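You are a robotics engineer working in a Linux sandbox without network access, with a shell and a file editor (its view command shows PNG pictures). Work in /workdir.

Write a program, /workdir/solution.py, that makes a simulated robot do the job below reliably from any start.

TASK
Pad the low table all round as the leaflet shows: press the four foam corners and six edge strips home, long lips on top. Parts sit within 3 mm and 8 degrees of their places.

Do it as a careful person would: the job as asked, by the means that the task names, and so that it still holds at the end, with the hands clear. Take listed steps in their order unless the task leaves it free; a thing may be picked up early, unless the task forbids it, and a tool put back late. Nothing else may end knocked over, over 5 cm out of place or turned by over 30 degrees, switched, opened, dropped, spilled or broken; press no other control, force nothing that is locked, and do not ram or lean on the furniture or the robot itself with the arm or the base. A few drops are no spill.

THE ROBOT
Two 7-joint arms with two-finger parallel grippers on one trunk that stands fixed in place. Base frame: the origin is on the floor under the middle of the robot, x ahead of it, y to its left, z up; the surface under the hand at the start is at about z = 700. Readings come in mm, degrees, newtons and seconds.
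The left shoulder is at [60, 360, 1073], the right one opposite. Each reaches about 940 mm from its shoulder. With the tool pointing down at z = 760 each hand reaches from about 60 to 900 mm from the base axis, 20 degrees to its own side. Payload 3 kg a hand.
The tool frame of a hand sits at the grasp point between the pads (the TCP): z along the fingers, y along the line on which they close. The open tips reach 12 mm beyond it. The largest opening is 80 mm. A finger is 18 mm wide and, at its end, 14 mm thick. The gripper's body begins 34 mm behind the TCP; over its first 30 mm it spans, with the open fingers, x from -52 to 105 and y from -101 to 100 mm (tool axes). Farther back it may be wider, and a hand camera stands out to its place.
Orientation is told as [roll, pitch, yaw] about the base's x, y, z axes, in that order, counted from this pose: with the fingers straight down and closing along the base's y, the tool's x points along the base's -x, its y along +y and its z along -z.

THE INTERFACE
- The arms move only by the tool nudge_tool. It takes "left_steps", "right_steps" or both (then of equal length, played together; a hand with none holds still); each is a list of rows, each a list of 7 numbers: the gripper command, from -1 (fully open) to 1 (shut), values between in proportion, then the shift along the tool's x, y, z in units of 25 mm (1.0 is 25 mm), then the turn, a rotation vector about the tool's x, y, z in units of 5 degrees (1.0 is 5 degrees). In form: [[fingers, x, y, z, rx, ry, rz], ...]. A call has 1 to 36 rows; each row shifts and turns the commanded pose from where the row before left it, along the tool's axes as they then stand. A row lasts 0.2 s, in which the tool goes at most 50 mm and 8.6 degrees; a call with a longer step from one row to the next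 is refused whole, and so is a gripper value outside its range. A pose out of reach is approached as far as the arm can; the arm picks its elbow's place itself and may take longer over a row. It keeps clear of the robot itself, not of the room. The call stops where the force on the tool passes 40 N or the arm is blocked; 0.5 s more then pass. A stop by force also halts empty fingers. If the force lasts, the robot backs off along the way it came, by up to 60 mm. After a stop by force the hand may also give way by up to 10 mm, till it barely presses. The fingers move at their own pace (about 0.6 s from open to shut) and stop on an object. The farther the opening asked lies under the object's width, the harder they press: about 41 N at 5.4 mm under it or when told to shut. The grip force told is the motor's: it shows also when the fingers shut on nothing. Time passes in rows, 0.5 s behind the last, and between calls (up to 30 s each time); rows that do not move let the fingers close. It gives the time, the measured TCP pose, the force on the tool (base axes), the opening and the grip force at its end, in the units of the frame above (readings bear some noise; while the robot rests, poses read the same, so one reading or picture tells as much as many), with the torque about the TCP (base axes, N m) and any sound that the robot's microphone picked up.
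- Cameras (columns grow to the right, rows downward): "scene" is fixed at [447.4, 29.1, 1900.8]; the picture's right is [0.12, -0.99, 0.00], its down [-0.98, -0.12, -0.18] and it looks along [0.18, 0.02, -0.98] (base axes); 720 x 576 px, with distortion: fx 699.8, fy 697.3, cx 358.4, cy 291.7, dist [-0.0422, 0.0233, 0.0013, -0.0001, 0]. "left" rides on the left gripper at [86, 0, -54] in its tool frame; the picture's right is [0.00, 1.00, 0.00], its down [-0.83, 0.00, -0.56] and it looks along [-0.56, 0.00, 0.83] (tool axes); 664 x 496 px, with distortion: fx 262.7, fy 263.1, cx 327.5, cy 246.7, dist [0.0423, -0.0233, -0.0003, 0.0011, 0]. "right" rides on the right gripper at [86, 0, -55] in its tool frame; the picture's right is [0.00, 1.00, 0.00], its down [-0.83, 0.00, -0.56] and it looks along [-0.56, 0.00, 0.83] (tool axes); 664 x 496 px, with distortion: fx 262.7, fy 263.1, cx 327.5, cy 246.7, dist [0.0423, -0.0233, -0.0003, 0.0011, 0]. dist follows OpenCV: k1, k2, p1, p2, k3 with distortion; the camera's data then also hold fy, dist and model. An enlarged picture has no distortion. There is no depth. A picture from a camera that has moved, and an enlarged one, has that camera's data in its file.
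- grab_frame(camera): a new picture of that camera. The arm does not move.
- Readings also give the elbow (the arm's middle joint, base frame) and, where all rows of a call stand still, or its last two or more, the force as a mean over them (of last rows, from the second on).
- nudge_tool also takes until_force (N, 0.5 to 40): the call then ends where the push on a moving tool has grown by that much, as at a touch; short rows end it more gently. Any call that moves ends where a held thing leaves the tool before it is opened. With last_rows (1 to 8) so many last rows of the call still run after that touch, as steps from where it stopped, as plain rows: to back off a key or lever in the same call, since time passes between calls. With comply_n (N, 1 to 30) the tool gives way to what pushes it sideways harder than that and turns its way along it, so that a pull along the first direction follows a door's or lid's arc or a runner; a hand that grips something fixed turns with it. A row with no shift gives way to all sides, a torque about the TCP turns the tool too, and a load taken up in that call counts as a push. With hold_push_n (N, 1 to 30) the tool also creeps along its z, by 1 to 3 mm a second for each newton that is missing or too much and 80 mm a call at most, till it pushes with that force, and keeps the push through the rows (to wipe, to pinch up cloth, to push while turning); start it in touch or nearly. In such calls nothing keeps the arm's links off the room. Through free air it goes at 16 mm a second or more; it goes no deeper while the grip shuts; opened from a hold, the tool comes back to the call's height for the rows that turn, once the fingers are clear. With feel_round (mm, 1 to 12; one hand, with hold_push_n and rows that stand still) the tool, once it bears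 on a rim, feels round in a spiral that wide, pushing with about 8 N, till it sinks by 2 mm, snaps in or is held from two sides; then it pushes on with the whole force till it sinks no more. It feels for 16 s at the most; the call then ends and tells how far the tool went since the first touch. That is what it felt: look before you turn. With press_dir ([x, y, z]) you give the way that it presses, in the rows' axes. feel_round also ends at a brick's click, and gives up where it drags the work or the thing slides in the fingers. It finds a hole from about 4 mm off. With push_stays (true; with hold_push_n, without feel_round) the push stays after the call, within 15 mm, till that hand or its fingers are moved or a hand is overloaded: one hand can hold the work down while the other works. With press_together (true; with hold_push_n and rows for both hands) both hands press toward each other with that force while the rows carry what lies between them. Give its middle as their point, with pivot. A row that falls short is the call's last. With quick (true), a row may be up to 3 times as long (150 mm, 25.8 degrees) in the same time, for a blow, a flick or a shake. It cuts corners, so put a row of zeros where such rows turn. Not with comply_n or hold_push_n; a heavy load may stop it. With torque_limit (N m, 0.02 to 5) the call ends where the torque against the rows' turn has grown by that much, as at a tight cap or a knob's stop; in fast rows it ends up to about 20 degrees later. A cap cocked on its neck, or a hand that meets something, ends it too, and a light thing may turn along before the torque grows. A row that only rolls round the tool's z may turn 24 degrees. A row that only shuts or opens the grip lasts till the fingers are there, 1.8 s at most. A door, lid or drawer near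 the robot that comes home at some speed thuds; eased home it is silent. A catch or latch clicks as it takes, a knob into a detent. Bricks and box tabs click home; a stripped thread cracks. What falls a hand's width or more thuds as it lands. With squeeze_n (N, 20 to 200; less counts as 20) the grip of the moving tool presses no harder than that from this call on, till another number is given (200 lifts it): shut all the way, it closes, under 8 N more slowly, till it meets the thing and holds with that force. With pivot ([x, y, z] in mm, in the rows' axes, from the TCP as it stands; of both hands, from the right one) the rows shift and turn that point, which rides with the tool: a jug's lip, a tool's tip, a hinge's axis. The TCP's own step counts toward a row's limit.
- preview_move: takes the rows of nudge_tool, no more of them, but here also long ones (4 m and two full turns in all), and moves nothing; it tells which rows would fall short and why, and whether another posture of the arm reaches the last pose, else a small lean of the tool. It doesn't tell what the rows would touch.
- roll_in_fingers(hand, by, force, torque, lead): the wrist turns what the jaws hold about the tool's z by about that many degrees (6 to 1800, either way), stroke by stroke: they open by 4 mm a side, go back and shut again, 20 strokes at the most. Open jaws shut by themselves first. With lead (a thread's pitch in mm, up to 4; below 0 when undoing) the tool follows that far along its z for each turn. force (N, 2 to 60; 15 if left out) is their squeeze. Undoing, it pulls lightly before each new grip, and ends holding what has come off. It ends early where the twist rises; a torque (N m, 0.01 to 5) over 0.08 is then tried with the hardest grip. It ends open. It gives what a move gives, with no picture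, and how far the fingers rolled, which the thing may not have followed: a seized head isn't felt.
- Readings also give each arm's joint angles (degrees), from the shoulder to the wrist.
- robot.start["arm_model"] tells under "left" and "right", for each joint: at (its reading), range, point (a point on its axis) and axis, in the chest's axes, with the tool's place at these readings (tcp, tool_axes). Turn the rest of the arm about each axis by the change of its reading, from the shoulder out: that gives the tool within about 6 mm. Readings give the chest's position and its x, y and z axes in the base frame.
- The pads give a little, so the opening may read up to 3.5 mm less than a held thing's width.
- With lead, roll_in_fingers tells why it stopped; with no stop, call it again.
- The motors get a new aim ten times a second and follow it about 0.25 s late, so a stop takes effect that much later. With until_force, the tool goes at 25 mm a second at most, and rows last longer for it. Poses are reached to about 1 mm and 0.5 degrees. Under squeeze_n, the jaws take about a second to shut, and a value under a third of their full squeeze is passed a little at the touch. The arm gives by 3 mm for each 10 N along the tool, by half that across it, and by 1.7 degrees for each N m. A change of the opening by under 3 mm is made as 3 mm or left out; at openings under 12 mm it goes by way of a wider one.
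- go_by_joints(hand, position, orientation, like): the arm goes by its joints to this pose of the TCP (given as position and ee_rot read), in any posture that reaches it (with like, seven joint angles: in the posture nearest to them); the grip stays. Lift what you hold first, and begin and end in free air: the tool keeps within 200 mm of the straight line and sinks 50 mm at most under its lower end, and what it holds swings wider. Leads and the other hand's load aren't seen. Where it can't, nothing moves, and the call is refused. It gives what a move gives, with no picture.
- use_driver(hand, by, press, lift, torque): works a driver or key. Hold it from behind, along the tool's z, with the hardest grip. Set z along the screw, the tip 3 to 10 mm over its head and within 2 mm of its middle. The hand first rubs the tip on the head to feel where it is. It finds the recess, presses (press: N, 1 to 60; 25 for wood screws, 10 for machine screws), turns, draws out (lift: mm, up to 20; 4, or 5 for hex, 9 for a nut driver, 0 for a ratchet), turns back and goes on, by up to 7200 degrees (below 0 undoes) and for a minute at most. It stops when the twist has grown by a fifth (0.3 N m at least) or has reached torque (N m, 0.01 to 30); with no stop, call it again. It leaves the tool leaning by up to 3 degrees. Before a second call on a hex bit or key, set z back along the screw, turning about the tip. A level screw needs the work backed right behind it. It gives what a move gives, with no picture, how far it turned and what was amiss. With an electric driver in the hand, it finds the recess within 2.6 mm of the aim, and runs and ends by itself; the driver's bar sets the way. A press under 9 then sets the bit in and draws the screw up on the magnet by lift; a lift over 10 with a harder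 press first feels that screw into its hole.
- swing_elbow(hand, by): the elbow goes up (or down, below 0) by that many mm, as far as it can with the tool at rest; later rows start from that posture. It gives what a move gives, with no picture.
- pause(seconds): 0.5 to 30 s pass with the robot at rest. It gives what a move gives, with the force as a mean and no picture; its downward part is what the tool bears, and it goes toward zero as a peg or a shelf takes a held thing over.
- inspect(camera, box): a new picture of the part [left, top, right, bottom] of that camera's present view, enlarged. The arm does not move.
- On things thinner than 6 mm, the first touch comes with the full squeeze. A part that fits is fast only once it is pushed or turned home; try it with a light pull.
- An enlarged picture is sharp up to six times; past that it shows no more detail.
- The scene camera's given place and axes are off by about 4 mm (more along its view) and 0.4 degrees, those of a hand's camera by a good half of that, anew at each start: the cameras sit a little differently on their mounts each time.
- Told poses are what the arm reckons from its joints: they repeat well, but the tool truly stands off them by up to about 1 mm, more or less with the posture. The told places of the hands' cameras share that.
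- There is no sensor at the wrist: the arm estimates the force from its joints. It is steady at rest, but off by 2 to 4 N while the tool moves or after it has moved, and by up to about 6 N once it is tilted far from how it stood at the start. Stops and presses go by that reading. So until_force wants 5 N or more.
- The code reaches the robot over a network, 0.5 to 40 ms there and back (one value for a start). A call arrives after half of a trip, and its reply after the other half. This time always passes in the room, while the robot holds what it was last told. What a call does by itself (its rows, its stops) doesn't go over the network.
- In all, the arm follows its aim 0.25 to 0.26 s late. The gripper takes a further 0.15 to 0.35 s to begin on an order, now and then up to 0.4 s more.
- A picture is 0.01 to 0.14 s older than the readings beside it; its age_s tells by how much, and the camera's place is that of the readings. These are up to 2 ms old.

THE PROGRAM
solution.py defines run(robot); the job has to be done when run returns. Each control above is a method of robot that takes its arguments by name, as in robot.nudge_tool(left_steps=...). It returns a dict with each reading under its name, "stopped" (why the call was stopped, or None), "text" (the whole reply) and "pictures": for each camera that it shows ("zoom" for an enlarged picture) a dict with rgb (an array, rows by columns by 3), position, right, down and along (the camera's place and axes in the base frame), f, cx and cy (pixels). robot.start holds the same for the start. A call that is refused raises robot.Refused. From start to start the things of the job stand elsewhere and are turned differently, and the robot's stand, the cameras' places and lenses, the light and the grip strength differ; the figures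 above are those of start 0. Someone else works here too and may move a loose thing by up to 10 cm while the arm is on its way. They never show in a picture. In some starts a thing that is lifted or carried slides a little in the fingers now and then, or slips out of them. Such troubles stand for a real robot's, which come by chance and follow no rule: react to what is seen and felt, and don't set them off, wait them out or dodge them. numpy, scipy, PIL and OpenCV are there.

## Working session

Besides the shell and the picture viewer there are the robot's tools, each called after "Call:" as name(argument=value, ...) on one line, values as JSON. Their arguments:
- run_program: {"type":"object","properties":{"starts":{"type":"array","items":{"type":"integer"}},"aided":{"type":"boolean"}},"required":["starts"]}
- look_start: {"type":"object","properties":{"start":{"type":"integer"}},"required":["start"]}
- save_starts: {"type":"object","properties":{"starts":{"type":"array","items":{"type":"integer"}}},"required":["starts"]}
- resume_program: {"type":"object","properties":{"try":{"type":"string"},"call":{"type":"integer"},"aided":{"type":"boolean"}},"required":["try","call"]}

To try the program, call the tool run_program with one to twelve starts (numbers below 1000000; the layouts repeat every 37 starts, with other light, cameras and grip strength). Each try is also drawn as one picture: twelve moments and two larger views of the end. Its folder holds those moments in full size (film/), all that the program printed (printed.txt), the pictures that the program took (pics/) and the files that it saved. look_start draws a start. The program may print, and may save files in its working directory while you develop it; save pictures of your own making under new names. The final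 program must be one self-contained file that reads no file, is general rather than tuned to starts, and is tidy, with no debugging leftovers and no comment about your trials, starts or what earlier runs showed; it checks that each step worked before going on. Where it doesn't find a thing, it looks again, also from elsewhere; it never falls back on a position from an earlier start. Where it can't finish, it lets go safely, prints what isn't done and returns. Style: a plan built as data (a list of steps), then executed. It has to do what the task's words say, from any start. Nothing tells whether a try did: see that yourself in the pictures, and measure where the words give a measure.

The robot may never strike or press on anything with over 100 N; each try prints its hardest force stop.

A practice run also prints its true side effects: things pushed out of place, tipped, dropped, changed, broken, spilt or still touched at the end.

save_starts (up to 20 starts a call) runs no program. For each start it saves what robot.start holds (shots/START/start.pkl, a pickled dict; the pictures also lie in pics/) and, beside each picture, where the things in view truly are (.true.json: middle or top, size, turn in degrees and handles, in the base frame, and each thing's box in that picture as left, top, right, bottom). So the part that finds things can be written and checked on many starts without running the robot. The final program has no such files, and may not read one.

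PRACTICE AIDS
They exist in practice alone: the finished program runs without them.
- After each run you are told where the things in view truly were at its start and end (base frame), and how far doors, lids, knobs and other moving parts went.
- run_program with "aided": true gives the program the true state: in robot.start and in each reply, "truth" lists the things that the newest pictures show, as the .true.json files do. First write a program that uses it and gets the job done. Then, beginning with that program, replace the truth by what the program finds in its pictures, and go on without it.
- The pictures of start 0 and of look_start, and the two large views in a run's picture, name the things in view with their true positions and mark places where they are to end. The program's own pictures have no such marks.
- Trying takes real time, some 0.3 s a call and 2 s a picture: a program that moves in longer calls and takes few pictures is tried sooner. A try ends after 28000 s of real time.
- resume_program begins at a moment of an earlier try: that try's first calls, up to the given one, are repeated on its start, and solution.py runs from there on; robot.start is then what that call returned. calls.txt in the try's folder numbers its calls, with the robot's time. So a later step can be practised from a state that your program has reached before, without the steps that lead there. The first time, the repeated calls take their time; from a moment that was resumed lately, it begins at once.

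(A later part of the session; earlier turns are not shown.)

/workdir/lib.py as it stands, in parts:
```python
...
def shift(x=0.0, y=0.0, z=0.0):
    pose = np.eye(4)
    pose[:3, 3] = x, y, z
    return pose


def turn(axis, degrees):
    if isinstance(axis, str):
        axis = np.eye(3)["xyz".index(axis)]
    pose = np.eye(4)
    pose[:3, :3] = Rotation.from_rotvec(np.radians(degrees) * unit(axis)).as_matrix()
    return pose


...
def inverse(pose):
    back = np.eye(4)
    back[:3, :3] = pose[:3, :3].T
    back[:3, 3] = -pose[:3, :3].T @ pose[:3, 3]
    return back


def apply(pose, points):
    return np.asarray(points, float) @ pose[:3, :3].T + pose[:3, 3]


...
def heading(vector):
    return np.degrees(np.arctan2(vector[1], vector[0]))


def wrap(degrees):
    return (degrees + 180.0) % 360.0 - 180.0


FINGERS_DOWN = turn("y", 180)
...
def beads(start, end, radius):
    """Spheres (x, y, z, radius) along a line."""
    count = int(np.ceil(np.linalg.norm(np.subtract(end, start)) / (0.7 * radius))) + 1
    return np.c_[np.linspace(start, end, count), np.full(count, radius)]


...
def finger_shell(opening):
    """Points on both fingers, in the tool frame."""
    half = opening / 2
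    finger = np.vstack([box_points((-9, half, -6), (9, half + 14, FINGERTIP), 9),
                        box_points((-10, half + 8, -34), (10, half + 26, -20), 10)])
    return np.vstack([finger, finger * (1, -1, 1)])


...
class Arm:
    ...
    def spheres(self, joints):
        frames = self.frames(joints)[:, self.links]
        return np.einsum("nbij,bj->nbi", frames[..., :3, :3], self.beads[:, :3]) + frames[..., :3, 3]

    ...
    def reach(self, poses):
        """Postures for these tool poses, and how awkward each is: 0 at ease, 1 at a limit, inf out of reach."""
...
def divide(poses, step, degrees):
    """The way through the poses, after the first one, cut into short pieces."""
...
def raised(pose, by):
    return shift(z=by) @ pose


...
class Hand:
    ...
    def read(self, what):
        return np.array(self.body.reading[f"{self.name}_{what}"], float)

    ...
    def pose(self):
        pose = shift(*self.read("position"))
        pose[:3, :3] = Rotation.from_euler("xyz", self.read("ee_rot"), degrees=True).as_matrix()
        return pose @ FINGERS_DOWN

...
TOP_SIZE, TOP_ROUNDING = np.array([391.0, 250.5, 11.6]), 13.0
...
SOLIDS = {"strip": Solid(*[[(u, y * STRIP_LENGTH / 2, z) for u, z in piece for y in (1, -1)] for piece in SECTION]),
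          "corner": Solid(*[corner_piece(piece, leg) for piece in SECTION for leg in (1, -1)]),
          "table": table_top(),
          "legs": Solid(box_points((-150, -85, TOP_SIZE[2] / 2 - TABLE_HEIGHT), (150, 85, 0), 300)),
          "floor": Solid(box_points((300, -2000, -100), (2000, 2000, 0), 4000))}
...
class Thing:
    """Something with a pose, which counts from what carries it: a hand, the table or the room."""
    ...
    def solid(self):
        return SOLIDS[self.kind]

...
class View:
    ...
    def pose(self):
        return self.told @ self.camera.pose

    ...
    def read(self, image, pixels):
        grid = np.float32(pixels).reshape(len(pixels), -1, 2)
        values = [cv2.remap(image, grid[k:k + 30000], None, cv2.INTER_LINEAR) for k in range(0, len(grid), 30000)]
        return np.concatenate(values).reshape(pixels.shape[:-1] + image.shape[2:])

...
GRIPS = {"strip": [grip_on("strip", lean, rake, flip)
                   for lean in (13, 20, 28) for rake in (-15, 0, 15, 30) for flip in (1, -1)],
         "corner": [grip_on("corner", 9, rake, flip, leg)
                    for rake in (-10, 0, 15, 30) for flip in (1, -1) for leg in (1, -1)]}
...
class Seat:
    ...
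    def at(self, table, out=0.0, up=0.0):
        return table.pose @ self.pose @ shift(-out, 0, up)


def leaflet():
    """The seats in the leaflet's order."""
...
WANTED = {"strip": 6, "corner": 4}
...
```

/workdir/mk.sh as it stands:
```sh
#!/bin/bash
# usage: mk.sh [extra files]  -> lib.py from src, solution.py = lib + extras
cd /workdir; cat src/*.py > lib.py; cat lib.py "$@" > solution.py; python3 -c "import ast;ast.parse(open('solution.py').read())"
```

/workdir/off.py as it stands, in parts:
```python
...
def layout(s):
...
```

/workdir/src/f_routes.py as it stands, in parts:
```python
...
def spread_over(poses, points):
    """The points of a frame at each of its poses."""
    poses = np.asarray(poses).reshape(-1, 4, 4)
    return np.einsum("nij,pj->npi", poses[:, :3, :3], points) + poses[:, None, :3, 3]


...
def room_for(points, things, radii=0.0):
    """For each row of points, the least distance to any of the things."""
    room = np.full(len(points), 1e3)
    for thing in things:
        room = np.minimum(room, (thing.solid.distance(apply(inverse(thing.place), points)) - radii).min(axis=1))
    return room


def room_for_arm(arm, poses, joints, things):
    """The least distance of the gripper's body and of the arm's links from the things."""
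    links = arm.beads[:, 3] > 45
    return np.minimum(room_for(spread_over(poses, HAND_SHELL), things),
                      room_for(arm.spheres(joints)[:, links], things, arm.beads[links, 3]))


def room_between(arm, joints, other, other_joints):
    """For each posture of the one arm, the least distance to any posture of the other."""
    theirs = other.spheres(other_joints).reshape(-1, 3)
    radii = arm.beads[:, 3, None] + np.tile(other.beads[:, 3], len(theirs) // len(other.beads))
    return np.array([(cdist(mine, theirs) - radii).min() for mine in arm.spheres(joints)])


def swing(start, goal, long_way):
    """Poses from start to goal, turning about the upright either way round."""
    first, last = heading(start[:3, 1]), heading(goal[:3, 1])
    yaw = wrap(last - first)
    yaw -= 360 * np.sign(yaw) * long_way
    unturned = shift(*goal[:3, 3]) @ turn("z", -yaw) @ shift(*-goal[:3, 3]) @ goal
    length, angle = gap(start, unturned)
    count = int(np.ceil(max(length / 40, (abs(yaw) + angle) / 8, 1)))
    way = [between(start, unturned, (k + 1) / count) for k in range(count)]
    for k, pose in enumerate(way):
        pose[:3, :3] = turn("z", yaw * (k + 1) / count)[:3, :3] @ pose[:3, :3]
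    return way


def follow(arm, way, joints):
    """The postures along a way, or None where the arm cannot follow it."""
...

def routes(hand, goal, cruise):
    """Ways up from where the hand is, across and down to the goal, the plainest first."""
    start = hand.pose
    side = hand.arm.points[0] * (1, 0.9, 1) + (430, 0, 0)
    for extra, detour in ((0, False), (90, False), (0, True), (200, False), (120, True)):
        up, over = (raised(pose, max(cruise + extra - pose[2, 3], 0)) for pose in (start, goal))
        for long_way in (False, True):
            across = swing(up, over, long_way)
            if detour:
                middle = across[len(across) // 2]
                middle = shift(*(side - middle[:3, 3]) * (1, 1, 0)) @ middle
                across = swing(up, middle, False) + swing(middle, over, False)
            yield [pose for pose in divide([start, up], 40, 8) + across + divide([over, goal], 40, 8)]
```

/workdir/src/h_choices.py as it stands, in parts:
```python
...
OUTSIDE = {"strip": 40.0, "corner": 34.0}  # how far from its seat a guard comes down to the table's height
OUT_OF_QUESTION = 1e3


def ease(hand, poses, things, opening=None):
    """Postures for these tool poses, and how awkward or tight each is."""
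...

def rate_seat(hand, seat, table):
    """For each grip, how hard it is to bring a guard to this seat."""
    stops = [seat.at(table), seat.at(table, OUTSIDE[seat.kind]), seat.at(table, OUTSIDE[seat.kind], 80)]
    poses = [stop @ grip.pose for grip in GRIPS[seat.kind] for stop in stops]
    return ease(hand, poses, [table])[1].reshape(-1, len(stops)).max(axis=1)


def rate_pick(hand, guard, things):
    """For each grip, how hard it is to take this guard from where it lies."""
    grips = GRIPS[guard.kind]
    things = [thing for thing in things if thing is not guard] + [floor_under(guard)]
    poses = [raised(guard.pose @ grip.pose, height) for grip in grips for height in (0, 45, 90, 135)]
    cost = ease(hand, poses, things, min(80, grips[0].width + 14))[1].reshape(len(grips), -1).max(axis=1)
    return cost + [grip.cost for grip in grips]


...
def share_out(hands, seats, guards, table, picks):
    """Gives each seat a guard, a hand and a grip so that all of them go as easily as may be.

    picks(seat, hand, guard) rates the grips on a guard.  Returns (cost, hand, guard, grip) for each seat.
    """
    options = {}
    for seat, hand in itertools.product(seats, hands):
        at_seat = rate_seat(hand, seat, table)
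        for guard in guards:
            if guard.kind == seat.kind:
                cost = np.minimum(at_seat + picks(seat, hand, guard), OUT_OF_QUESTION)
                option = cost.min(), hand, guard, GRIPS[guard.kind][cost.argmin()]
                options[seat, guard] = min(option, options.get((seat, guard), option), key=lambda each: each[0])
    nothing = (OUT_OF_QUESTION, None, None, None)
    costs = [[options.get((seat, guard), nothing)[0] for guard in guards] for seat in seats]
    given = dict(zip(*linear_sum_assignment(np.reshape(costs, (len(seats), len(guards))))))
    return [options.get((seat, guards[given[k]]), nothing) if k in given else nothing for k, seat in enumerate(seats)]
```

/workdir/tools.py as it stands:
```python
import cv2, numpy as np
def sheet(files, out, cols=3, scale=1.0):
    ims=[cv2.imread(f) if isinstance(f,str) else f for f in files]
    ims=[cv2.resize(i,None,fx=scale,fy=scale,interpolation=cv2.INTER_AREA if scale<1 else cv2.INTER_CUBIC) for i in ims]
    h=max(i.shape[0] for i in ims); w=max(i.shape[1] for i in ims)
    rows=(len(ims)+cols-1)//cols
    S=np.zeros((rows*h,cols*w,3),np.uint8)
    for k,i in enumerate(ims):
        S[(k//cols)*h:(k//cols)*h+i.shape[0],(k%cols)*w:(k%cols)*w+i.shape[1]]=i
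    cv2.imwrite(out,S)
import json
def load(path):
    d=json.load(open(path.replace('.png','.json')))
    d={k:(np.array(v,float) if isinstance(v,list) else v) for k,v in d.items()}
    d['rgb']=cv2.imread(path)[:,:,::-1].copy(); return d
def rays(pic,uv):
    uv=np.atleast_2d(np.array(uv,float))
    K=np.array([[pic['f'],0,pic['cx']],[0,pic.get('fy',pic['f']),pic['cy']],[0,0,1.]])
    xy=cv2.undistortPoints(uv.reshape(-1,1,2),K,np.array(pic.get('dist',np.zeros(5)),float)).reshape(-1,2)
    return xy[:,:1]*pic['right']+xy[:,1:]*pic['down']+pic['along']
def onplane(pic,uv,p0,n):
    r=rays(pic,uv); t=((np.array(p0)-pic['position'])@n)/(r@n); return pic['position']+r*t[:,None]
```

```bash
cd /workdir && python3 - <<'E'
s=open('src/f_routes.py').read()
s=s[:s.index('def routes(')]+'''def routes(arm, start, goal, cruise):
    """Ways up from the start, across and down to the goal, the plainest first."""
    side = arm.points[0] * (1, 0.9, 1) + (430, 0, 0)
    for extra, detour in ((0, False), (-40, False), (90, False), (0, True), (200, False), (120, True)):
        up, over = (raised(pose, max(cruise + extra - pose[2, 3], 0)) for pose in (start, goal))
        for long_way in (False, True):
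            across = swing(up, over, long_way)
            if detour:
                middle = across[len(across) // 2]
                middle = shift(*(side - middle[:3, 3]) * (1, 1, 0)) @ middle
                across = swing(up, middle, False) + swing(middle, over, False)
            yield divide([start, up], 35, 8) + across + divide([over, goal], 35, 8)


def plan_route(hand, goal, cruise, things):
    """A way to the goal that keeps the arm and its load off the things and the other arm, or None."""
    other = hand.body.other(hand)
    held = [thing for thing in things if thing.carrier is hand]
    others = [thing for thing in things if thing.carrier is not hand]
    load = np.vstack([finger_shell(hand.asked)] + [apply(thing.pose, thing.solid.points) for thing in held])
    for way in routes(hand.arm, hand.pose, goal, cruise):
        poses = [hand.pose] + way
        joints = follow(hand.arm, poses, hand.joints)
        if joints is not None:
            rooms = (room_between(hand.arm, joints, other.arm, other.joints),
                     room_for_arm(hand.arm, poses, joints, others), room_for(spread_over(poses, load), others))
            if all(room.min() > min(20, room[0] - 4, room[-1] - 4) for room in rooms) and rooms[0][-1] > 8:
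                return way
    return None
'''
open('src/f_routes.py','w').write(s)
E
cat >> src/h_choices.py <<'E'


def best_hold(holder, worker, work, seat, table, things):
    """Where and how the holder can press the table down while the worker goes through the poses of its work."""
    spots = list(itertools.product(range(-120, 121, 40), (-50, 0, 50)))
    stances = list(itertools.product(range(0, 360, 30), (0, 12, 24)))
    poses, cost = [], []
    for (x, y), (yaw, lean) in itertools.product(spots, stances):
        tool = turn("z", yaw) @ turn("y", lean) @ FINGERS_DOWN
        lowest = apply(tool, finger_shell(0))[:, 2].min()
        poses.append(table.pose @ shift(x, y, TOP_SIZE[2] / 2 - lowest) @ tool)
        aside = apply(inverse(seat.pose), (x, y, 0))[1]
        cost.append((aside / 70) ** 2 + (lean / 35) ** 2 + (x / 200) ** 2 + (y / 100) ** 2)
    joints, awkward = ease(holder, poses, [thing for thing in things if thing.kind in WANTED], 0)
    cost = cost + awkward + np.where(np.isfinite(ease(holder, [raised(pose, 90) for pose in poses], [])[1]), 0, np.inf)
    usable = np.flatnonzero(np.isfinite(cost))
    room = room_between(holder.arm, joints[usable], worker.arm, worker.arm.reach(work)[0])
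    cost[usable] += np.where(room < 12, np.inf, (np.maximum(70 - room, 0) / 25) ** 2)
    return cost.min(), poses[cost.argmin()]


def bearing_poses(table, padded):
    """Poses of the left and the right hand in which the table's top rests between their slanted fingers."""
    quarter = max(range(4), key=lambda k: (table @ turn("z", 90 * k))[1, 0])
    rim = shift(8.5, 0, -9.6) if padded else shift(-3.5, 0, -TOP_SIZE[2] / 2)
    hand = shift(TOP_SIZE[quarter % 2] / 2) @ rim @ turn("y", 25) @ turn("z", 180) @ FINGERS_DOWN @ shift(9, 0, 2)
    return [table @ turn("z", 90 * quarter + half_turn) @ hand for half_turn in (0, 180)]


def moved(pose, by, yaw):
    return shift(*(pose[:3, 3] + by)) @ turn("z", yaw) @ shift(*-pose[:3, 3]) @ pose


def out_of_place(pose, home):
    return np.linalg.norm((pose - home)[:2, 3]) > 45 or abs(wrap(heading(pose[:, 0]) - heading(home[:, 0]))) > 27


def best_work_place(hands, seats, guards, table):
    """The pose nearest to the table's own in which all its seats are within easy reach."""
    def bother(move):
        nearer, yaw = move
        return 0.3 * any(move) + 0.4 * (nearer > 45) + (nearer / 250) ** 2 + (yaw / 70) ** 2

    best = np.inf, table.pose
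    for move in sorted(itertools.product((0, 20, 40, 65, 90, 120, 150), (0, 12, -12, 23, -23)), key=bother):
        if bother(move) >= best[0]:
            break
        there = Thing("table", moved(table.pose, (-move[0], 0, 0), move[1]))
        far = max((seat for seat in seats if seat.kind == "strip"), key=lambda seat: seat.at(there)[0, 3])
        if bother(move) + min(rate_seat(hand, far, there).min() for hand in hands) >= best[0]:
            continue
        things = [there, Thing("legs", shift(), there)]
        picks = {(hand, guard): rate_pick(hand, guard, things) for hand in hands for guard in guards}
        costs = [cost for cost, *_ in share_out(hands, seats, guards, there, lambda _, *pair: picks[pair])]
        total = bother(move) + np.linalg.norm(costs)
        if any(move):
            total += sum(ease(hand, pose, [])[1][0] / 4 for hand, pose in zip(hands, bearing_poses(there.pose, False)))
            total += OUT_OF_QUESTION * any(room_for(spread_over(g.pose, g.solid.points), things)[0] < 25 for g in guards)
        best = min(best, (total, there.pose), key=lambda each: each[0])
    return best[1]
E
./mk.sh; cat > t12.py <<'E'
from off import *
import time,sys
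for s in map(int,sys.argv[1:]):
    tb,G,b=layout(s); t0=time.time(); seats=leaflet(); p0=tb.pose
    tb.pose=best_work_place(b.hands,seats,G,tb); t1=time.time()
    out=[]
    for k,seat in enumerate(seats):
        legs=Thing('legs',shift(),tb)
        P={(h,g):rate_pick(h,g,[tb,legs]) for h in b.hands for g in G}; Pn={(h,g):rate_pick(h,g,[tb,legs]+G) for h in b.hands for g in G if g.kind==seat.kind}
        c,h,g,grip=share_out(b.hands,seats[k:],G,tb,lambda se,h,g:(Pn if se is seat else P)[h,g])[0]
        if c>100: out.append('FAIL'); break
        G.remove(g)
        work=[seat.at(tb,o,u)@grip.pose for o,u in((0,0),(40,0),(40,80))]
        ch,H=best_hold(b.other(h),h,work,seat,tb,[])
        out.append(f'{h.name[0]}{c:.1f}/{ch:.1f}')
    print(s,p0[:2,3],round(heading(p0[:,0])),'move',round((tb.pose-p0)[0,3]),round(wrap(heading(tb.pose[:,0])-heading(p0[:,0]))),' '.join(out),round(t1-t0),round(time.time()-t1),flush=True)
E
export OMP_NUM_THREADS=1; (python3 t12.py $(seq 0 2 36) > /tmp/a.txt 2>&1 & python3 t12.py $(seq 1 2 35) > /tmp/b.txt 2>&1; wait); sort -n /tmp/a.txt /tmp/b.txt
```

```text
0 [609.  77.] -1 move -150 0 r0.0/0.5 l0.0/5.4 r0.2/3.0 l0.2/inf l0.0/0.5 r0.0/2.9 l0.2/0.4 r0.0/0.2 l0.0/2.8 r0.1/8.5 20 12
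1 [583.  67.] 8 move -40 12 r0.4/1.2 l0.0/inf r0.3/1.6 r0.3/2.1 l0.0/0.4 r0.0/4.1 l0.5/0.3 l0.1/1.6 l0.0/2.5 r0.0/inf 20 10
2 [678.  41.] 91 move -150 -12 l0.0/0.6 r0.0/0.4 l0.4/3.5 r0.4/3.4 r0.1/inf l0.1/inf l0.0/0.0 l0.0/inf r0.1/4.2 r0.1/3.3 11 10
3 [652.  85.] -175 move -150 0 r0.0/3.5 l0.0/0.8 r0.2/inf l0.3/3.5 l0.0/6.9 r0.0/0.7 r0.1/0.3 l0.4/0.3 l0.6/inf r0.6/2.2 13 11
4 [546.  28.] 170 move -40 -12 r0.0/inf l0.1/0.5 r0.4/inf l0.3/4.1 l0.1/1.3 r0.0/0.3 r0.0/1.7 r0.5/0.2 l0.1/inf l0.0/inf 19 12
5 [660.  80.] -90 move -150 0 l0.0/inf r0.0/5.8 r0.3/3.4 r0.0/3.5 r0.0/0.4 l0.0/0.5 r0.3/0.0 l0.1/0.0 l0.3/3.5 l0.0/3.2 14 10
6 [560. -14.] 4 move -40 23 r0.1/0.9 l0.0/inf r0.3/2.0 r0.1/2.2 l0.0/0.3 r0.1/1.0 l0.4/0.2 l0.1/2.1 l0.1/3.3 r0.0/inf 22 12
7 [609. -53.] -18 move -120 0 r0.0/0.4 l0.0/1.3 l0.4/inf l0.0/10.3 l0.1/0.8 r0.0/inf r0.1/0.2 r0.1/0.4 l0.3/1.6 r0.0/inf 19 10
8 [607. -32.] 94 move -40 0 l0.0/0.7 r0.0/0.5 l0.7/3.4 r0.5/3.5 r0.0/inf l0.0/inf l0.2/0.0 r0.1/0.0 r0.0/3.5 l0.0/4.2 19 9
9 [617.  47.] -173 move -120 12 r0.0/2.6 l0.0/0.5 r0.2/inf r0.3/inf l0.0/inf r0.1/0.8 l0.2/0.8 l0.1/0.2 l0.0/inf r0.3/1.6 18 11
10 [650. 153.] -8 move -120 0 l0.1/5.5 r0.1/0.4 r0.4/3.1 r2.5/1.7 l0.0/0.6 r0.1/4.3 l0.8/1.1 r0.0/0.7 l0.0/2.8 l1.6/1.4 13 11
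11 [557.  68.] -173 move -40 12 r0.0/3.2 l0.0/0.5 r0.2/inf r0.4/inf l0.0/inf r0.2/1.0 l0.2/0.9 l0.3/0.3 l0.0/inf r0.3/1.6 16 10
12 [605. 126.] -9 move -120 23 r0.1/1.0 l0.0/inf r0.3/3.0 l0.2/inf l0.0/0.7 r0.0/2.8 l0.1/0.2 r0.1/0.3 l0.1/2.5 r0.1/5.2 21 12
13 [577.  43.] 171 move -40 -23 r0.0/inf l0.3/1.1 l0.3/2.8 l0.0/2.8 l0.3/1.8 r0.0/0.3 r0.1/3.0 r0.5/0.2 l0.0/12.7 r0.1/3.3 23 11
14 [710. -20.] -90 move -150 0 l0.0/inf r0.0/inf l0.2/4.9 r0.2/4.9 r0.0/0.4 l0.0/0.4 r0.1/0.0 l0.3/0.0 r0.4/3.4 l0.7/3.4 8 12
15 [637. -66.] -180 move -150 0 r0.0/7.3 l0.0/0.4 r0.2/inf l0.2/2.9 l0.0/3.4 r0.0/0.5 l0.1/0.2 r0.4/0.3 l0.1/inf r0.1/2.6 14 10
16 [560.  87.] -16 move -40 23 r0.1/0.7 l0.0/inf r0.2/2.9 l0.2/inf l0.0/0.4 r0.0/4.5 l0.5/0.3 r0.1/0.3 l0.0/2.4 r0.2/inf 22 11
17 [637.  66.] -171 move -90 23 r0.0/1.2 l0.0/0.3 r0.2/inf r0.3/inf r0.2/0.3 l0.6/1.1 l0.0/4.2 l0.1/0.2 l1.1/inf r1.7/1.4 17 11
18 [594.  46.] 14 move -90 12 r0.2/1.0 l0.0/inf r0.3/1.6 l0.2/inf l0.0/0.3 r0.0/1.3 l0.1/0.2 l0.0/2.0 r0.2/inf r0.0/inf 20 10
19 [556.  26.] 160 move -40 -12 r0.0/inf l0.2/1.1 l0.3/2.6 l0.0/2.8 l0.2/1.7 r0.0/0.3 r0.1/2.3 r0.4/0.0 l0.0/11.6 r0.2/3.3 13 10
20 [688.  24.] 98 move -150 -12 l0.0/0.7 r0.0/0.4 l0.3/3.5 r0.4/3.4 r0.0/inf l0.0/inf l0.6/0.0 r0.7/0.0 r0.0/3.5 l0.0/3.5 10 10
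21 [606.   1.] 179 move -120 -23 r0.0/inf l0.0/0.5 r0.2/inf l0.4/4.1 l0.1/1.0 r0.0/0.3 r0.0/1.6 r0.1/0.2 l0.0/13.6 l0.0/inf 18 11
22 [547.  56.] 18 move 0 0 r0.3/1.1 l0.0/inf r0.3/1.6 r0.3/2.1 l0.0/0.4 r0.0/4.6 l0.7/0.3 l0.1/1.3 l0.0/2.3 r0.0/inf 15 11
23 [660.  30.] -90 move -150 -12 l0.0/inf r0.0/inf r0.4/3.4 r0.0/4.2 r0.0/0.4 l0.0/0.6 l0.1/inf l0.0/0.0 r0.3/3.2 l0.2/3.3 15 11
24 [652.  20.] -168 move -150 0 r0.0/4.7 l0.0/0.6 r0.2/inf r0.3/inf l0.0/inf r0.0/0.8 l0.1/0.3 l0.6/0.3 l0.0/inf r0.1/2.3 13 10
25 [661.  76.] 150 move -120 -12 l0.2/0.3 l0.4/0.9 l0.0/2.3 l0.0/2.8 r0.0/0.9 r0.0/0.3 r0.0/3.7 r0.6/0.1 l0.0/7.6 r0.1/2.2 14 10
26 [532. 159.] -179 move 0 0 r0.0/4.4 l0.0/0.8 l0.3/2.0 l0.0/3.0 l0.1/inf r0.1/0.6 r0.0/0.3 l0.5/1.3 r0.1/3.0 r0.0/2.2 10 11
27 [626. 193.] -5 move -120 -12 l0.0/2.9 r0.0/0.4 r0.2/2.9 r0.1/3.3 l0.0/0.5 r0.4/2.6 l0.3/1.5 r0.0/5.1 l0.0/2.8 l0.1/2.2 16 11
28 [570.  72.] 85 move -40 12 l0.0/0.7 r0.0/0.4 l0.2/3.4 l0.5/4.9 r0.0/6.5 l0.0/inf l0.1/0.0 r0.3/0.0 r0.0/3.3 r0.2/3.3 16 11
29 [608. 128.] -92 move -40 12 l0.0/inf r0.2/6.6 r0.2/3.5 r0.0/3.5 r0.2/0.4 l0.0/0.7 r0.3/0.0 l0.1/0.0 l0.5/4.9 l0.2/3.5 20 11
30 [669. 262.] -179 move -120 -23 l0.6/0.8 l0.0/0.8 l0.2/3.4 l0.1/3.2 r0.0/0.5 l0.2/2.8 r0.1/inf l0.5/4.3 r0.0/3.3 r0.2/2.2 13 11
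31 [655. 149.] -168 move -120 12 r0.0/3.5 l0.0/0.6 r0.3/3.6 l0.3/3.5 r0.1/0.3 l0.3/1.6 r0.1/0.3 l0.1/0.2 r0.3/2.4 l0.1/4.3 18 12
32 [692. 174.] -11 move -150 12 l0.1/6.8 r0.1/0.4 r0.2/2.9 r0.2/3.1 l0.0/0.8 r0.0/4.7 l0.7/1.4 r0.0/0.4 l0.0/3.0 l0.3/2.9 7 12
33 [629. -70.] 174 move -150 0 r0.0/inf l0.0/0.4 r0.2/inf l0.2/2.9 l0.0/3.4 r0.0/0.4 l0.3/0.3 r0.3/0.3 l0.0/inf r0.1/2.4 19 12
34 [668.  37.] -3 move -150 23 r0.1/1.1 l0.0/inf r0.3/1.6 r0.3/2.1 l0.0/0.4 r0.0/2.9 l0.3/0.3 l0.0/1.5 l0.0/2.6 r0.0/inf 11 12
35 [710.  80.] -90 move -150 12 l0.0/inf r0.0/inf r0.3/3.5 r0.1/3.3 r0.1/0.4 l0.3/0.7 r0.3/0.0 l0.2/0.0 l0.6/4.9 l0.0/3.2 9 12
36 [710.  80.] -90 move -150 12 l0.0/inf r0.0/inf r0.3/3.5 r0.1/3.3 r0.1/0.4 l0.3/0.7 r0.3/0.0 l0.2/0.0 l0.6/4.9 l0.0/3.2 9 12
```

```bash
cd /workdir && python3 - <<'E'
s=open('src/h_choices.py').read()
s=s.replace('''    return ease(hand, poses, [table])[1].reshape(-1, len(stops)).max(axis=1)
''','''    across = max(0, hand.arm.side * (table.pose - stops[0])[1, 3])
    return ease(hand, poses, [table])[1].reshape(-1, len(stops)).max(axis=1) + (across / 130) ** 2
''')
s=s.replace("(-50, 0, 50)))","(-65, 0, 65)))").replace("(0, 12, 24)))","(-14, 0, 12, 24)))")
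s=s.replace("(y / 100) ** 2","(y / 130) ** 2")
s=s.replace("np.linalg.norm(costs)\n","np.linalg.norm(np.maximum(np.subtract(costs, 0.6), 0))\n")
s=s.replace("for hand in hands) >= best[0]:","for hand in hands) - 0.6 >= best[0]:")
s=s.replace('''        things = [there, Thing("legs", shift(), there)]
''','''        things = [there, Thing("legs", shift(), there)]
        if any(move) and apply(there.pose, SOLIDS["legs"].points)[:, 0].min() < NEAREST_FOOT:
            continue
''')
s=s.replace("OUT_OF_QUESTION = 1e3\n","OUT_OF_QUESTION = 1e3\nNEAREST_FOOT = 365.0  # no foot of the table is set down nearer to the robot, where the bench ends\n")
open('src/h_choices.py','w').write(s)
E
./mk.sh; export OMP_NUM_THREADS=1; (python3 t12.py $(seq 0 2 36) > /tmp/a.txt 2>&1 & python3 t12.py $(seq 1 2 35) > /tmp/b.txt 2>&1; wait); sort -n /tmp/a.txt /tmp/b.txt
```

```text
0 [609.  77.] -1 move -40 23 r1.2/0.4 r0.2/0.3 r0.4/0.6 r0.3/0.8 l0.0/0.3 l0.8/0.5 l0.8/0.2 l0.3/2.0 l0.0/1.2 r0.5/inf 10 15
1 [583.  67.] 8 move -40 23 l0.8/1.3 r0.2/0.3 r0.4/1.2 r0.5/1.2 l0.0/0.3 r0.0/1.3 l0.3/0.2 l0.6/3.3 l0.1/1.2 r0.3/inf 7 14
2 [678.  41.] 91 move -120 -12 l0.4/0.4 r0.0/0.3 l0.6/1.4 r0.5/1.3 l0.3/0.3 r0.6/0.4 l0.1/0.0 r0.2/0.1 l0.7/2.1 r0.0/1.6 8 12
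3 [652.  85.] -175 move -120 0 r0.5/5.1 l0.0/0.4 l0.6/1.3 l0.6/0.7 l0.9/8.2 r0.1/0.4 r0.0/0.2 l1.0/0.3 r0.2/1.2 r0.6/0.7 8 16
4 [546.  28.] 170 move 0 -23 l0.4/0.3 l0.5/0.7 l0.1/0.7 l0.0/0.7 r0.1/0.4 r0.0/0.3 r0.7/3.6 r0.5/0.2 l0.2/12.4 r0.1/0.7 5 13
5 [660.  80.] -90 move -120 0 r0.4/0.4 l0.8/0.4 r0.3/2.6 r0.3/1.2 r0.0/0.4 l0.0/0.4 r0.3/0.0 l0.1/0.0 l0.8/2.1 l0.1/1.4 13 12
6 [560. -14.] 4 move -20 23 r0.2/0.6 r0.6/0.3 r0.1/0.7 r0.1/0.7 l0.0/0.3 l0.3/0.5 l0.6/0.2 l0.5/2.7 l0.0/0.7 r0.3/inf 8 13
7 [609. -53.] -18 move -65 -12 r0.3/0.3 l0.0/1.3 r0.3/1.2 l0.5/inf r0.6/1.3 l0.3/0.3 r0.2/0.2 r0.5/3.3 l0.2/0.7 l0.3/0.8 8 11
8 [607. -32.] 94 move -40 0 l0.0/0.4 r0.0/0.4 l0.7/1.7 r0.5/2.6 l0.3/0.4 r0.5/0.3 l0.2/0.0 r0.1/0.0 l0.1/1.7 r0.5/2.2 4 12
9 [617.  47.] -173 move -65 12 l0.8/0.5 l0.0/0.3 l0.4/0.7 l0.0/1.1 r0.5/0.3 r0.4/0.4 r0.5/0.2 l0.9/0.2 r0.3/0.8 r0.3/0.6 10 14
10 [650. 153.] -8 move -90 23 l0.6/5.2 r0.1/0.3 r0.4/1.2 r2.5/0.6 l0.0/0.4 r0.2/4.5 l0.6/0.3 r0.0/0.2 l0.0/0.7 l2.0/0.6 7 13
11 [557.  68.] -173 move -20 12 r0.1/4.0 l0.0/0.3 r0.7/inf l0.2/1.3 r0.4/0.3 l0.9/3.5 l0.3/1.0 l0.5/0.2 r0.3/0.8 r0.3/0.6 5 12
12 [605. 126.] -9 move -65 23 l0.6/4.5 r0.2/0.3 r0.2/1.2 r0.3/0.8 l0.0/0.4 r0.2/5.0 l0.4/0.3 r0.1/0.2 l0.0/0.7 l0.5/0.7 9 13
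13 [577.  43.] 171 move -20 -23 l0.3/0.3 l0.5/0.7 l0.1/0.7 l0.0/0.7 r0.0/0.4 r0.0/0.3 r0.7/3.6 r0.7/0.2 l0.2/13.4 r0.0/0.7 9 14
14 [710. -20.] -90 move -150 0 r0.6/0.4 l0.4/0.4 r0.6/2.5 l0.4/2.6 r0.0/0.4 l0.0/0.4 r0.1/0.0 l0.3/0.0 r0.4/1.9 l0.7/1.9 6 13
15 [637. -66.] -180 move -90 -23 l0.3/0.3 r1.0/3.6 l0.4/1.3 l0.2/0.7 l0.1/1.6 r0.0/0.3 r0.3/1.9 r0.5/0.2 l0.4/inf r0.1/1.3 8 11
16 [560.  87.] -16 move -20 -23 r0.0/0.3 r0.0/0.4 r0.1/0.8 l0.4/9.0 l0.5/0.7 l0.3/0.3 r0.7/0.1 r0.8/2.8 l0.1/0.7 l0.0/0.7 6 13
17 [637.  66.] -171 move -90 12 r0.1/3.9 l0.0/0.3 r0.7/inf l0.2/1.3 r0.3/0.3 l0.9/4.0 l0.3/1.5 l1.1/0.1 r0.3/0.8 r1.7/0.6 9 13
18 [594.  46.] 14 move -40 12 r0.9/0.4 r0.3/0.3 r0.4/0.6 r0.3/0.8 l0.0/0.3 l0.6/0.6 l0.4/0.2 l0.4/2.6 l0.0/0.9 r0.4/inf 7 12
19 [556.  26.] 160 move 0 -12 l0.3/0.3 l0.6/0.7 l0.1/0.7 l0.0/0.7 r0.1/0.4 r0.0/0.3 r0.7/4.0 r0.6/0.2 l0.2/13.8 r0.0/0.7 3 12
20 [688.  24.] 98 move -120 -12 l0.0/0.4 r0.0/0.4 l0.6/2.6 r0.7/1.7 l0.3/0.4 r0.5/0.4 l0.6/0.0 r0.6/0.0 l0.4/2.1 r0.1/1.8 6 11
21 [606.   1.] 179 move -65 -23 l0.4/0.3 l0.3/0.5 l0.3/0.7 l0.2/0.7 r0.3/0.5 r0.0/0.3 r0.4/2.1 r0.6/0.2 l0.4/inf r0.1/0.8 7 11
22 [547.  56.] 18 move 0 0 r0.3/0.4 r0.5/0.3 r0.3/0.6 r0.3/0.8 l0.0/0.3 l0.9/0.4 l0.7/0.2 l0.3/1.1 l0.0/1.3 r0.5/inf 1 11
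23 [660.  30.] -90 move -120 0 r0.6/0.4 l0.7/0.3 l0.5/2.3 r0.5/2.2 r0.0/0.4 l0.0/0.4 r0.3/0.0 l0.1/0.0 r0.5/1.8 l0.2/1.3 6 11
24 [652.  20.] -168 move -90 12 l0.4/0.6 l0.2/0.3 r0.6/inf l0.0/0.8 r0.4/0.3 r0.6/0.5 l0.4/2.5 l1.0/0.2 r0.1/0.7 r0.1/0.7 8 11
25 [661.  76.] 150 move -120 0 l0.6/0.3 l0.2/0.7 l0.0/0.7 l0.0/0.7 r0.0/0.4 r0.0/0.3 r0.5/2.9 r1.0/0.2 l0.3/13.2 r0.0/0.7 10 12
26 [532. 159.] -179 move 0 0 r0.7/4.4 l0.0/0.4 l0.3/0.7 l0.0/0.7 l0.9/13.1 r0.1/0.3 r0.0/0.2 l0.5/1.3 r0.1/0.8 r0.0/0.7 1 13
27 [626. 193.] -5 move -90 12 l0.6/6.1 r0.0/0.4 r0.2/1.3 r0.2/0.8 l0.0/0.4 r0.4/5.0 l0.4/0.6 r0.0/0.2 l0.0/0.7 l0.5/0.7 7 12
28 [570.  72.] 85 move -40 -12 l0.0/0.4 r0.0/0.3 l0.3/2.9 r0.6/1.3 l0.3/0.4 r0.6/0.5 l0.0/0.0 r0.3/0.1 r0.6/3.8 l0.6/1.5 7 13
29 [608. 128.] -92 move -40 12 r0.0/0.3 l0.9/0.4 r0.2/2.4 r0.2/1.3 r0.0/0.4 l0.0/0.4 r0.3/0.0 l0.1/0.0 l0.6/1.9 l0.2/1.7 11 12
30 [669. 262.] -179 move -120 -23 l0.8/0.3 l0.2/0.7 l0.1/0.7 l0.0/0.7 r0.0/0.4 r0.0/0.3 r0.4/inf l1.1/3.4 r0.0/1.8 r0.2/1.0 10 12
31 [655. 149.] -168 move -120 0 r0.3/3.9 l0.0/0.4 l0.8/1.2 l0.1/0.7 r0.2/0.3 l0.5/4.6 r0.0/0.2 l0.4/0.3 r0.2/1.3 r0.2/0.7 10 14
32 [692. 174.] -11 move -150 23 l0.5/4.9 r0.1/0.4 r0.2/1.3 r0.4/0.9 l0.0/0.4 r0.3/3.7 l0.4/0.3 r0.0/0.2 l0.0/0.7 l0.6/0.7 6 13
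33 [629. -70.] 174 move -90 -23 l0.3/0.3 r0.4/1.4 l0.4/1.2 l0.2/0.7 l0.0/0.9 r0.0/0.3 r0.6/2.8 r0.3/0.2 l0.4/inf r0.3/0.7 11 13
34 [668.  37.] -3 move -120 23 r0.3/0.4 r0.5/0.3 r0.3/0.6 r0.3/0.8 l0.0/0.3 l0.7/0.5 l0.7/0.2 l0.3/1.7 l0.0/1.0 r0.5/inf 7 14
35 [710.  80.] -90 move -150 12 r0.1/0.3 l1.0/0.4 r0.3/2.5 r0.2/1.1 r0.0/0.4 l0.3/0.4 r0.3/0.0 l0.2/0.0 l0.7/1.6 l0.0/0.7 8 12
36 [710.  80.] -90 move -150 12 r0.1/0.3 l1.0/0.4 r0.3/2.5 r0.2/1.1 r0.0/0.4 l0.3/0.4 r0.3/0.0 l0.2/0.0 l0.7/1.6 l0.0/0.7 8 12
```

```bash
cd /workdir && python3 - <<'E'
s=open('src/h_choices.py').read()
a=s.index('def best_hold'); b=s.index('def bearing_poses')
s=s[:a]+s[b:]
a=s.index('def rate_seat'); b=s.index('def rate_pick')
s=s[:a]+'''class Holds:
    """The ways in which a hand can press the table down, with its shut fingers well inside the table's feet."""

    def __init__(self, hand, table, things=()):
        spots = [(x, y, 0) for x in (-120, -45, 45, 120) for y in (-65, 65)] + [(-120, 0, 0), (120, 0, 0)]
        options = list(itertools.product(spots, range(0, 360, 30), (-14, 4, 22)))
        tools = [turn("z", yaw) @ turn("y", lean) @ FINGERS_DOWN for _, yaw, lean in options]
        heights = TOP_SIZE[2] / 2 - spread_over(tools, finger_shell(0))[..., 2].min(axis=1)
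        poses = np.array([table.pose @ shift(x, y, z) @ tool for ((x, y, _), *_), z, tool in zip(options, heights, tools)])
        joints, cost = ease(hand, poses, things, 0)
        cost += [(lean / 35) ** 2 + (spot[0] / 220) ** 2 + (spot[1] / 130) ** 2 for spot, _, lean in options]
        usable = cost < 1.8
        self.hand, self.poses, self.joints, self.cost = hand, poses[usable], joints[usable], cost[usable]
        self.spots = np.array([spot for spot, *_ in options])[usable]

    def rate(self, seat, worker, postures):
        """For each posture of the working arm, how bad each hold is."""
        aside = apply(inverse(seat.pose), self.spots)[:, 1]
        room = room_between(worker.arm, postures, self.hand.arm, self.joints)
        return self.cost + (aside / 80) ** 2 + np.where(room < 14, np.inf, (np.maximum(65 - room, 0) / 28) ** 2)


def rate_seat(hand, seat, table, holds=None):
    """For each grip, how hard it is to bring a guard to this seat while the other hand holds the table."""
    stops = [seat.at(table), seat.at(table, OUTSIDE[seat.kind]), seat.at(table, OUTSIDE[seat.kind], 80)]
    joints, cost = ease(hand, [stop @ grip.pose for stop in stops for grip in GRIPS[seat.kind]], [table])
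    cost = cost.reshape(len(stops), -1).max(axis=0)
    usable = np.flatnonzero(np.isfinite(cost))
    if holds and len(usable):
        cost[usable] += holds.rate(seat, hand, joints[usable]).min(axis=1, initial=np.inf) / 3
    return cost


'''+s[b:]
s=s.replace('''    options = {}
    for seat, hand in itertools.product(seats, hands):
        at_seat = rate_seat(hand, seat, table)
''','''    options = {}
    holds = {hand: Holds(hand.body.other(hand), table) for hand in hands}
    for seat, hand in itertools.product(seats, hands):
        at_seat = rate_seat(hand, seat, table, holds[hand])
''')
s=s.replace("np.subtract(costs, 0.6)","np.subtract(costs, 1.0)").replace("for hand in hands) - 0.6 >=","for hand in hands) - 0.9 >=")
open('src/h_choices.py','w').write(s)
s=open('src/f_routes.py').read()
a=s.index('def room_between'); b=s.index('def swing')
s=s[:a]+'''def room_between(arm, joints, other, other_joints):
    """The least distance between two arms, for each pair of their postures."""
    theirs = other.spheres(other_joints)
    radii = arm.beads[:, 3, None] + np.tile(other.beads[:, 3], len(theirs))
    return np.array([(cdist(mine, theirs.reshape(-1, 3)) - radii).min(axis=0).reshape(len(theirs), -1).min(axis=1)
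                     for mine in arm.spheres(joints)])


'''+s[b:]
s=s.replace("other.arm, other.joints),","other.arm, other.joints)[:, 0],")
open('src/f_routes.py','w').write(s)
s=open('t12.py').read()
s=s.replace("ch,H=best_hold(b.other(h),h,work,seat,tb,[])","ch=Holds(b.other(h),tb).rate(seat,h,h.arm.reach(work)[0]).max(0).min()")
open('t12.py','w').write(s)
E
./mk.sh; export OMP_NUM_THREADS=1; (python3 t12.py $(seq 0 2 36) > /tmp/a.txt 2>&1 & python3 t12.py $(seq 1 2 35) > /tmp/b.txt 2>&1; wait); sort -n /tmp/a.txt /tmp/b.txt
```

```text
0 [609.  77.] -1 move -40 23 r1.4/0.7 r0.3/0.4 r0.6/0.5 r0.4/0.6 l0.2/0.5 l1.0/0.6 l0.9/0.3 l0.4/1.7 l0.3/0.9 r0.8/9.8 10 13
1 [583.  67.] 8 move -20 12 r1.1/0.6 r0.4/0.4 r0.5/0.5 r0.4/0.6 l0.2/0.5 l1.0/0.6 l1.0/0.3 l0.2/1.3 l0.3/0.9 r0.9/inf 18 12
2 [678.  41.] 91 move -150 0 l0.5/0.5 r0.2/0.5 l0.8/1.8 r1.1/1.7 r0.4/inf l0.7/inf l0.2/0.3 r0.4/0.3 r0.2/0.9 l0.2/0.8 17 12
3 [652.  85.] -175 move -120 0 r0.3/3.8 l0.2/0.5 l0.9/0.9 l0.8/0.6 l1.0/5.7 r0.3/0.5 r0.1/0.3 l1.1/0.5 r0.5/0.6 r0.8/0.6 15 12
4 [546.  28.] 170 move 0 -23 l0.5/0.4 l0.7/0.6 l0.3/0.6 l0.2/0.6 r0.2/0.5 r0.2/0.5 r0.3/3.3 r0.6/0.3 l0.8/6.4 r0.3/0.6 10 13
5 [660.  80.] -90 move -120 0 r0.6/0.5 l0.9/0.5 r0.6/1.7 r0.2/1.1 r0.2/0.5 l0.2/0.5 r0.4/0.3 l0.2/0.3 l1.0/1.5 l0.4/1.0 14 11
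6 [560. -14.] 4 move -20 23 r0.4/0.6 r0.7/0.4 r0.3/0.6 r0.3/0.6 l0.2/0.5 l0.5/0.5 l0.7/0.3 l0.3/2.7 l0.3/0.8 r0.7/7.2 15 13
7 [609. -53.] -18 move -65 0 r0.2/0.5 l0.2/3.0 r0.6/1.1 r0.8/0.7 l0.5/0.6 r0.9/inf r0.8/0.3 l0.6/0.3 l0.4/0.6 l0.4/0.6 16 11
8 [607. -32.] 94 move -40 0 l0.2/0.5 r0.2/0.5 l1.2/1.5 r1.1/0.9 l0.5/0.5 r0.5/0.5 l0.3/0.3 r0.2/0.3 r0.2/0.9 l0.3/1.4 16 12
9 [617.  47.] -173 move -65 12 r0.3/3.0 l0.2/0.4 r1.0/inf l0.4/0.5 l1.0/inf r0.6/0.6 l0.2/1.2 l1.0/0.3 r0.4/0.6 r0.4/0.5 14 13
10 [650. 153.] -8 move -120 0 l0.8/5.4 r0.3/0.5 r0.6/0.8 r2.6/0.6 l0.2/0.5 r0.3/2.9 l0.9/1.1 r0.1/1.0 l0.2/0.6 l1.8/0.5 15 12
11 [557.  68.] -173 move 0 12 r0.3/3.0 l0.2/0.5 r1.0/inf l0.6/1.1 l1.4/inf r0.8/0.6 l0.2/1.1 l0.9/0.3 r0.4/0.6 r0.4/0.5 8 12
12 [605. 126.] -9 move -40 12 r0.4/0.5 l1.2/5.4 r0.5/0.5 r0.4/0.6 l0.2/0.5 r0.3/inf l1.5/0.5 r0.1/0.6 l0.2/0.6 l0.3/0.6 19 12
13 [577.  43.] 171 move -40 23 r0.3/3.0 l0.2/0.5 r1.2/inf l0.6/1.1 l0.8/inf r0.3/0.6 l0.2/1.1 l0.9/0.3 r0.4/0.6 r0.4/0.5 19 14
14 [710. -20.] -90 move -150 0 r0.8/0.5 l0.6/0.5 l0.5/0.8 r0.7/2.0 r0.2/0.5 l0.2/0.5 r0.2/0.3 l0.3/0.3 r1.0/1.2 l1.3/0.5 17 12
15 [637. -66.] -180 move -120 0 r0.5/3.9 l0.2/0.5 l0.6/0.8 l0.4/0.7 l0.2/3.8 r0.2/0.5 l0.1/0.3 r1.1/0.5 r0.5/0.6 r0.3/0.6 17 12
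16 [560.  87.] -16 move -20 -23 r0.2/0.5 r0.2/0.6 r0.3/0.6 l1.5/3.5 l0.7/0.7 l0.4/0.5 r0.8/0.4 r0.2/2.7 l0.3/0.6 l0.2/0.6 13 11
17 [637.  66.] -171 move -90 12 r0.3/3.5 l0.1/0.4 r0.8/8.8 l0.6/1.1 l1.3/inf r0.6/0.7 l0.2/1.2 l1.3/0.3 r0.5/0.6 r1.9/0.5 19 12
18 [594.  46.] 14 move -40 12 r1.1/0.7 r0.5/0.4 r0.6/0.5 r0.4/0.6 l0.2/0.5 l0.8/0.6 l0.5/0.3 l0.3/2.6 l0.3/0.9 r0.7/8.1 16 13
19 [556.  26.] 160 move 0 -12 l0.5/0.4 l0.8/0.6 l0.3/0.6 l0.2/0.6 r0.2/0.5 r0.2/0.5 r0.3/3.5 r0.7/0.3 l0.9/6.5 r0.2/0.6 8 13
20 [688.  24.] 98 move -150 0 l0.2/0.5 r0.2/0.5 l0.6/1.1 r1.1/0.8 r0.4/4.3 l0.9/inf l0.8/0.3 r0.3/0.3 r0.8/0.8 l0.2/1.4 19 13
21 [606.   1.] 179 move -65 23 r0.3/1.0 l0.2/0.5 r0.7/8.2 l0.5/0.8 l0.8/inf r0.4/0.6 l0.2/1.7 l0.9/0.3 r0.3/0.6 r0.3/0.6 18 12
22 [547.  56.] 18 move 0 0 r0.6/0.6 l1.0/inf r0.7/0.8 r0.8/0.9 l0.2/0.5 r0.3/3.0 l0.8/0.3 r0.5/0.3 l0.3/0.9 l0.7/0.7 2 13
23 [660.  30.] -90 move -120 -12 l0.6/inf r0.6/inf l0.6/1.6 r0.5/0.8 r0.2/0.5 l0.2/0.5 r0.4/0.3 l0.2/0.3 r0.5/0.6 l0.9/0.8 21 13
24 [652.  20.] -168 move -90 12 l0.6/0.6 l0.4/0.5 l0.7/0.7 l0.3/0.8 r0.5/0.4 r0.8/0.6 r0.9/0.3 l1.1/0.3 r0.3/0.6 r0.3/0.6 18 12
25 [661.  76.] 150 move -120 -12 l0.3/0.5 l0.7/0.9 l0.2/0.6 l0.2/0.6 r0.2/0.6 r0.2/0.5 r0.2/3.4 r0.7/0.4 l0.8/3.1 r0.3/0.6 23 13
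26 [532. 159.] -179 move 0 0 r0.2/3.5 l0.4/0.5 l0.9/0.8 l0.2/0.6 r0.3/0.5 l0.8/5.8 r0.2/0.6 l0.7/0.8 r0.3/0.6 r0.2/0.7 2 14
27 [626. 193.] -5 move -65 12 l1.0/6.2 r0.2/0.5 r0.6/1.0 r0.4/0.6 l0.2/0.5 r0.2/3.4 l1.0/0.5 r0.1/0.6 l0.2/0.6 l0.5/0.6 9 11
28 [570.  72.] 85 move -40 0 l0.2/0.5 r0.2/0.5 l0.9/0.7 l1.0/1.6 r0.4/2.9 l0.7/4.4 l0.1/0.3 r0.3/0.3 r0.2/1.2 r0.3/1.1 5 14
29 [608. 128.] -92 move -40 12 r0.2/0.5 l1.1/0.5 r0.5/1.8 r0.2/0.9 r0.2/0.5 l0.2/0.5 r0.4/0.3 l0.4/0.3 l0.9/1.4 l0.3/0.8 15 12
30 [669. 262.] -179 move -120 -12 l1.2/0.5 l0.2/0.6 l0.5/0.8 l0.3/0.6 r0.2/0.5 l0.5/3.0 r0.1/2.3 l1.0/2.4 r0.2/1.1 r0.4/0.6 14 13
31 [655. 149.] -168 move -120 -12 r0.2/3.3 l0.2/0.5 l0.8/0.8 l0.2/0.6 r0.3/0.5 l1.0/6.1 r0.1/0.8 l0.9/1.1 r0.2/0.6 r0.3/0.6 22 14
32 [692. 174.] -11 move -150 12 l0.9/6.2 r0.2/0.5 r0.5/0.8 r0.4/0.6 l0.2/0.5 r0.2/3.6 l0.8/1.1 r0.1/1.0 l0.2/0.6 l0.5/0.6 9 12
33 [629. -70.] 174 move -90 -12 r1.1/inf l0.6/0.6 l0.5/0.6 l0.4/0.5 l0.2/3.0 r0.2/0.5 l0.5/0.3 r0.6/0.3 r0.8/0.6 r0.4/0.5 19 13
34 [668.  37.] -3 move -120 23 r0.5/0.6 l1.0/inf r0.5/0.5 r0.4/0.6 l0.1/0.4 r0.4/2.4 l0.8/0.3 l0.2/1.4 l0.3/0.9 r0.9/9.5 14 14
35 [710.  80.] -90 move -150 12 r0.2/0.5 l1.2/0.5 r0.6/1.9 r0.2/0.8 r0.2/0.5 l0.5/0.5 r0.4/0.3 l0.3/0.3 l1.0/1.2 l0.2/0.6 15 12
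36 [710.  80.] -90 move -150 12 r0.2/0.5 l1.2/0.5 r0.6/1.9 r0.2/0.8 r0.2/0.5 l0.5/0.5 r0.4/0.3 l0.3/0.3 l1.0/1.2 l0.2/0.6 15 12
```

```bash
cd /workdir && cat > t14.py <<'E'
from off import *
tb,G,b=layout(2); tb.pose=moved(tb.pose,(-150,0,0),0); seats=leaflet()
for k in (4,5):
    seat=seats[k]; print(seat.at(tb)[:3,3])
    for h in b.hands:
        H=Holds(b.other(h),tb); print(h.name,len(H.cost))
        print(' seat',rate_seat(h,seat,tb)); print(' hold',rate_seat(h,seat,tb,H))
        for g in G:
            if g.kind=='corner' and np.isfinite(rate_pick(h,g,[tb]).min()): print(' pick',rate_pick(h,g,[tb]))
        grip=GRIPS['corner'][4]
        J=h.arm.reach([seat.at(tb,o,u)@grip.pose for o,u in((0,0),(40,0),(40,80))])[0]; print(np.degrees(J[0]),room_between(h.arm,J,H.hand.arm,H.joints).max(1))
E
python3 t14.py
```

```text
[415.1 219.1 855.2]
left 312
 seat [inf inf inf 0.7 inf inf inf inf inf 0.5 0.8 inf inf 0.1 0.5 inf]
 hold [inf inf inf 0.8 inf inf inf inf inf 0.6 1.  inf inf 0.3 0.7 inf]
 pick [0.1 inf inf inf 0.5 inf inf inf inf inf inf inf inf inf inf inf]
 pick [0.1 0.1 0.7 0.1 0.  0.  0.  0.  0.2 0.4 0.2 0.2 1.  inf 1.  1. ]
[ 14.2  -4.2   4.9 164.  -13.1  12.  119. ] [209.2 242.1 218. ]
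right 317
 seat [0.  0.  0.9 0.  0.  0.  inf 0.  0.  0.  inf 0.  0.4 0.2 inf 0. ]
 hold [0.9 0.3 1.2 0.6 0.4 0.4 inf 0.4 0.2 0.6 inf 0.2 0.7 1.4 inf 0.1]
 pick [inf inf 0.1 inf inf inf 0.  inf 0.3 inf 0.2 inf 1.  inf inf inf]
 pick [0.8 0.7 0.1 0.1 0.  0.8 0.  0.  0.2 inf 0.2 0.2 1.  inf 1.  1. ]
[ 59.7  36.1  -0.1  98.6 -11.6  41.2 -22.9] [42.6 55.3  5.8]
[ 421.4 -140.9  855.2]
left 312
 seat [0.  0.9 0.  0.  0.  inf 0.  0.  0.  inf 0.  0.  0.  inf 0.  0. ]
 hold [1.2 1.5 0.6 1.3 1.  inf 1.  1.3 0.5 inf 1.  0.5 0.2 inf inf 0.4]
 pick [0.1 inf inf inf 0.5 inf inf inf inf inf inf inf inf inf inf inf]
 pick [0.1 0.1 0.7 0.1 0.  0.  0.  0.  0.2 0.4 0.2 0.2 1.  inf 1.  1. ]
[  55.5   29.2   -0.   107.5   -6.4   51.  -119.1] [ 20.7  34.6 -15.9]
right 317
 seat [0.3 0.9 1.  inf 0.6 0.7 0.6 inf inf 0.4 0.2 0.9 inf 0.1 0.  0.8]
 hold [0.5 1.  1.1 inf 0.8 0.9 0.8 inf inf 0.5 0.4 1.1 inf 0.4 0.2 1. ]
 pick [inf inf 0.1 inf inf inf 0.  inf 0.3 inf 0.2 inf 1.  inf inf inf]
 pick [0.8 0.7 0.1 0.1 0.  0.8 0.  0.  0.2 inf 0.2 0.2 1.  inf 1.  1. ]
[  32.7    1.     0.   154.9   22.    20.8 -168.7] [182.3 222.3 215.9]
```

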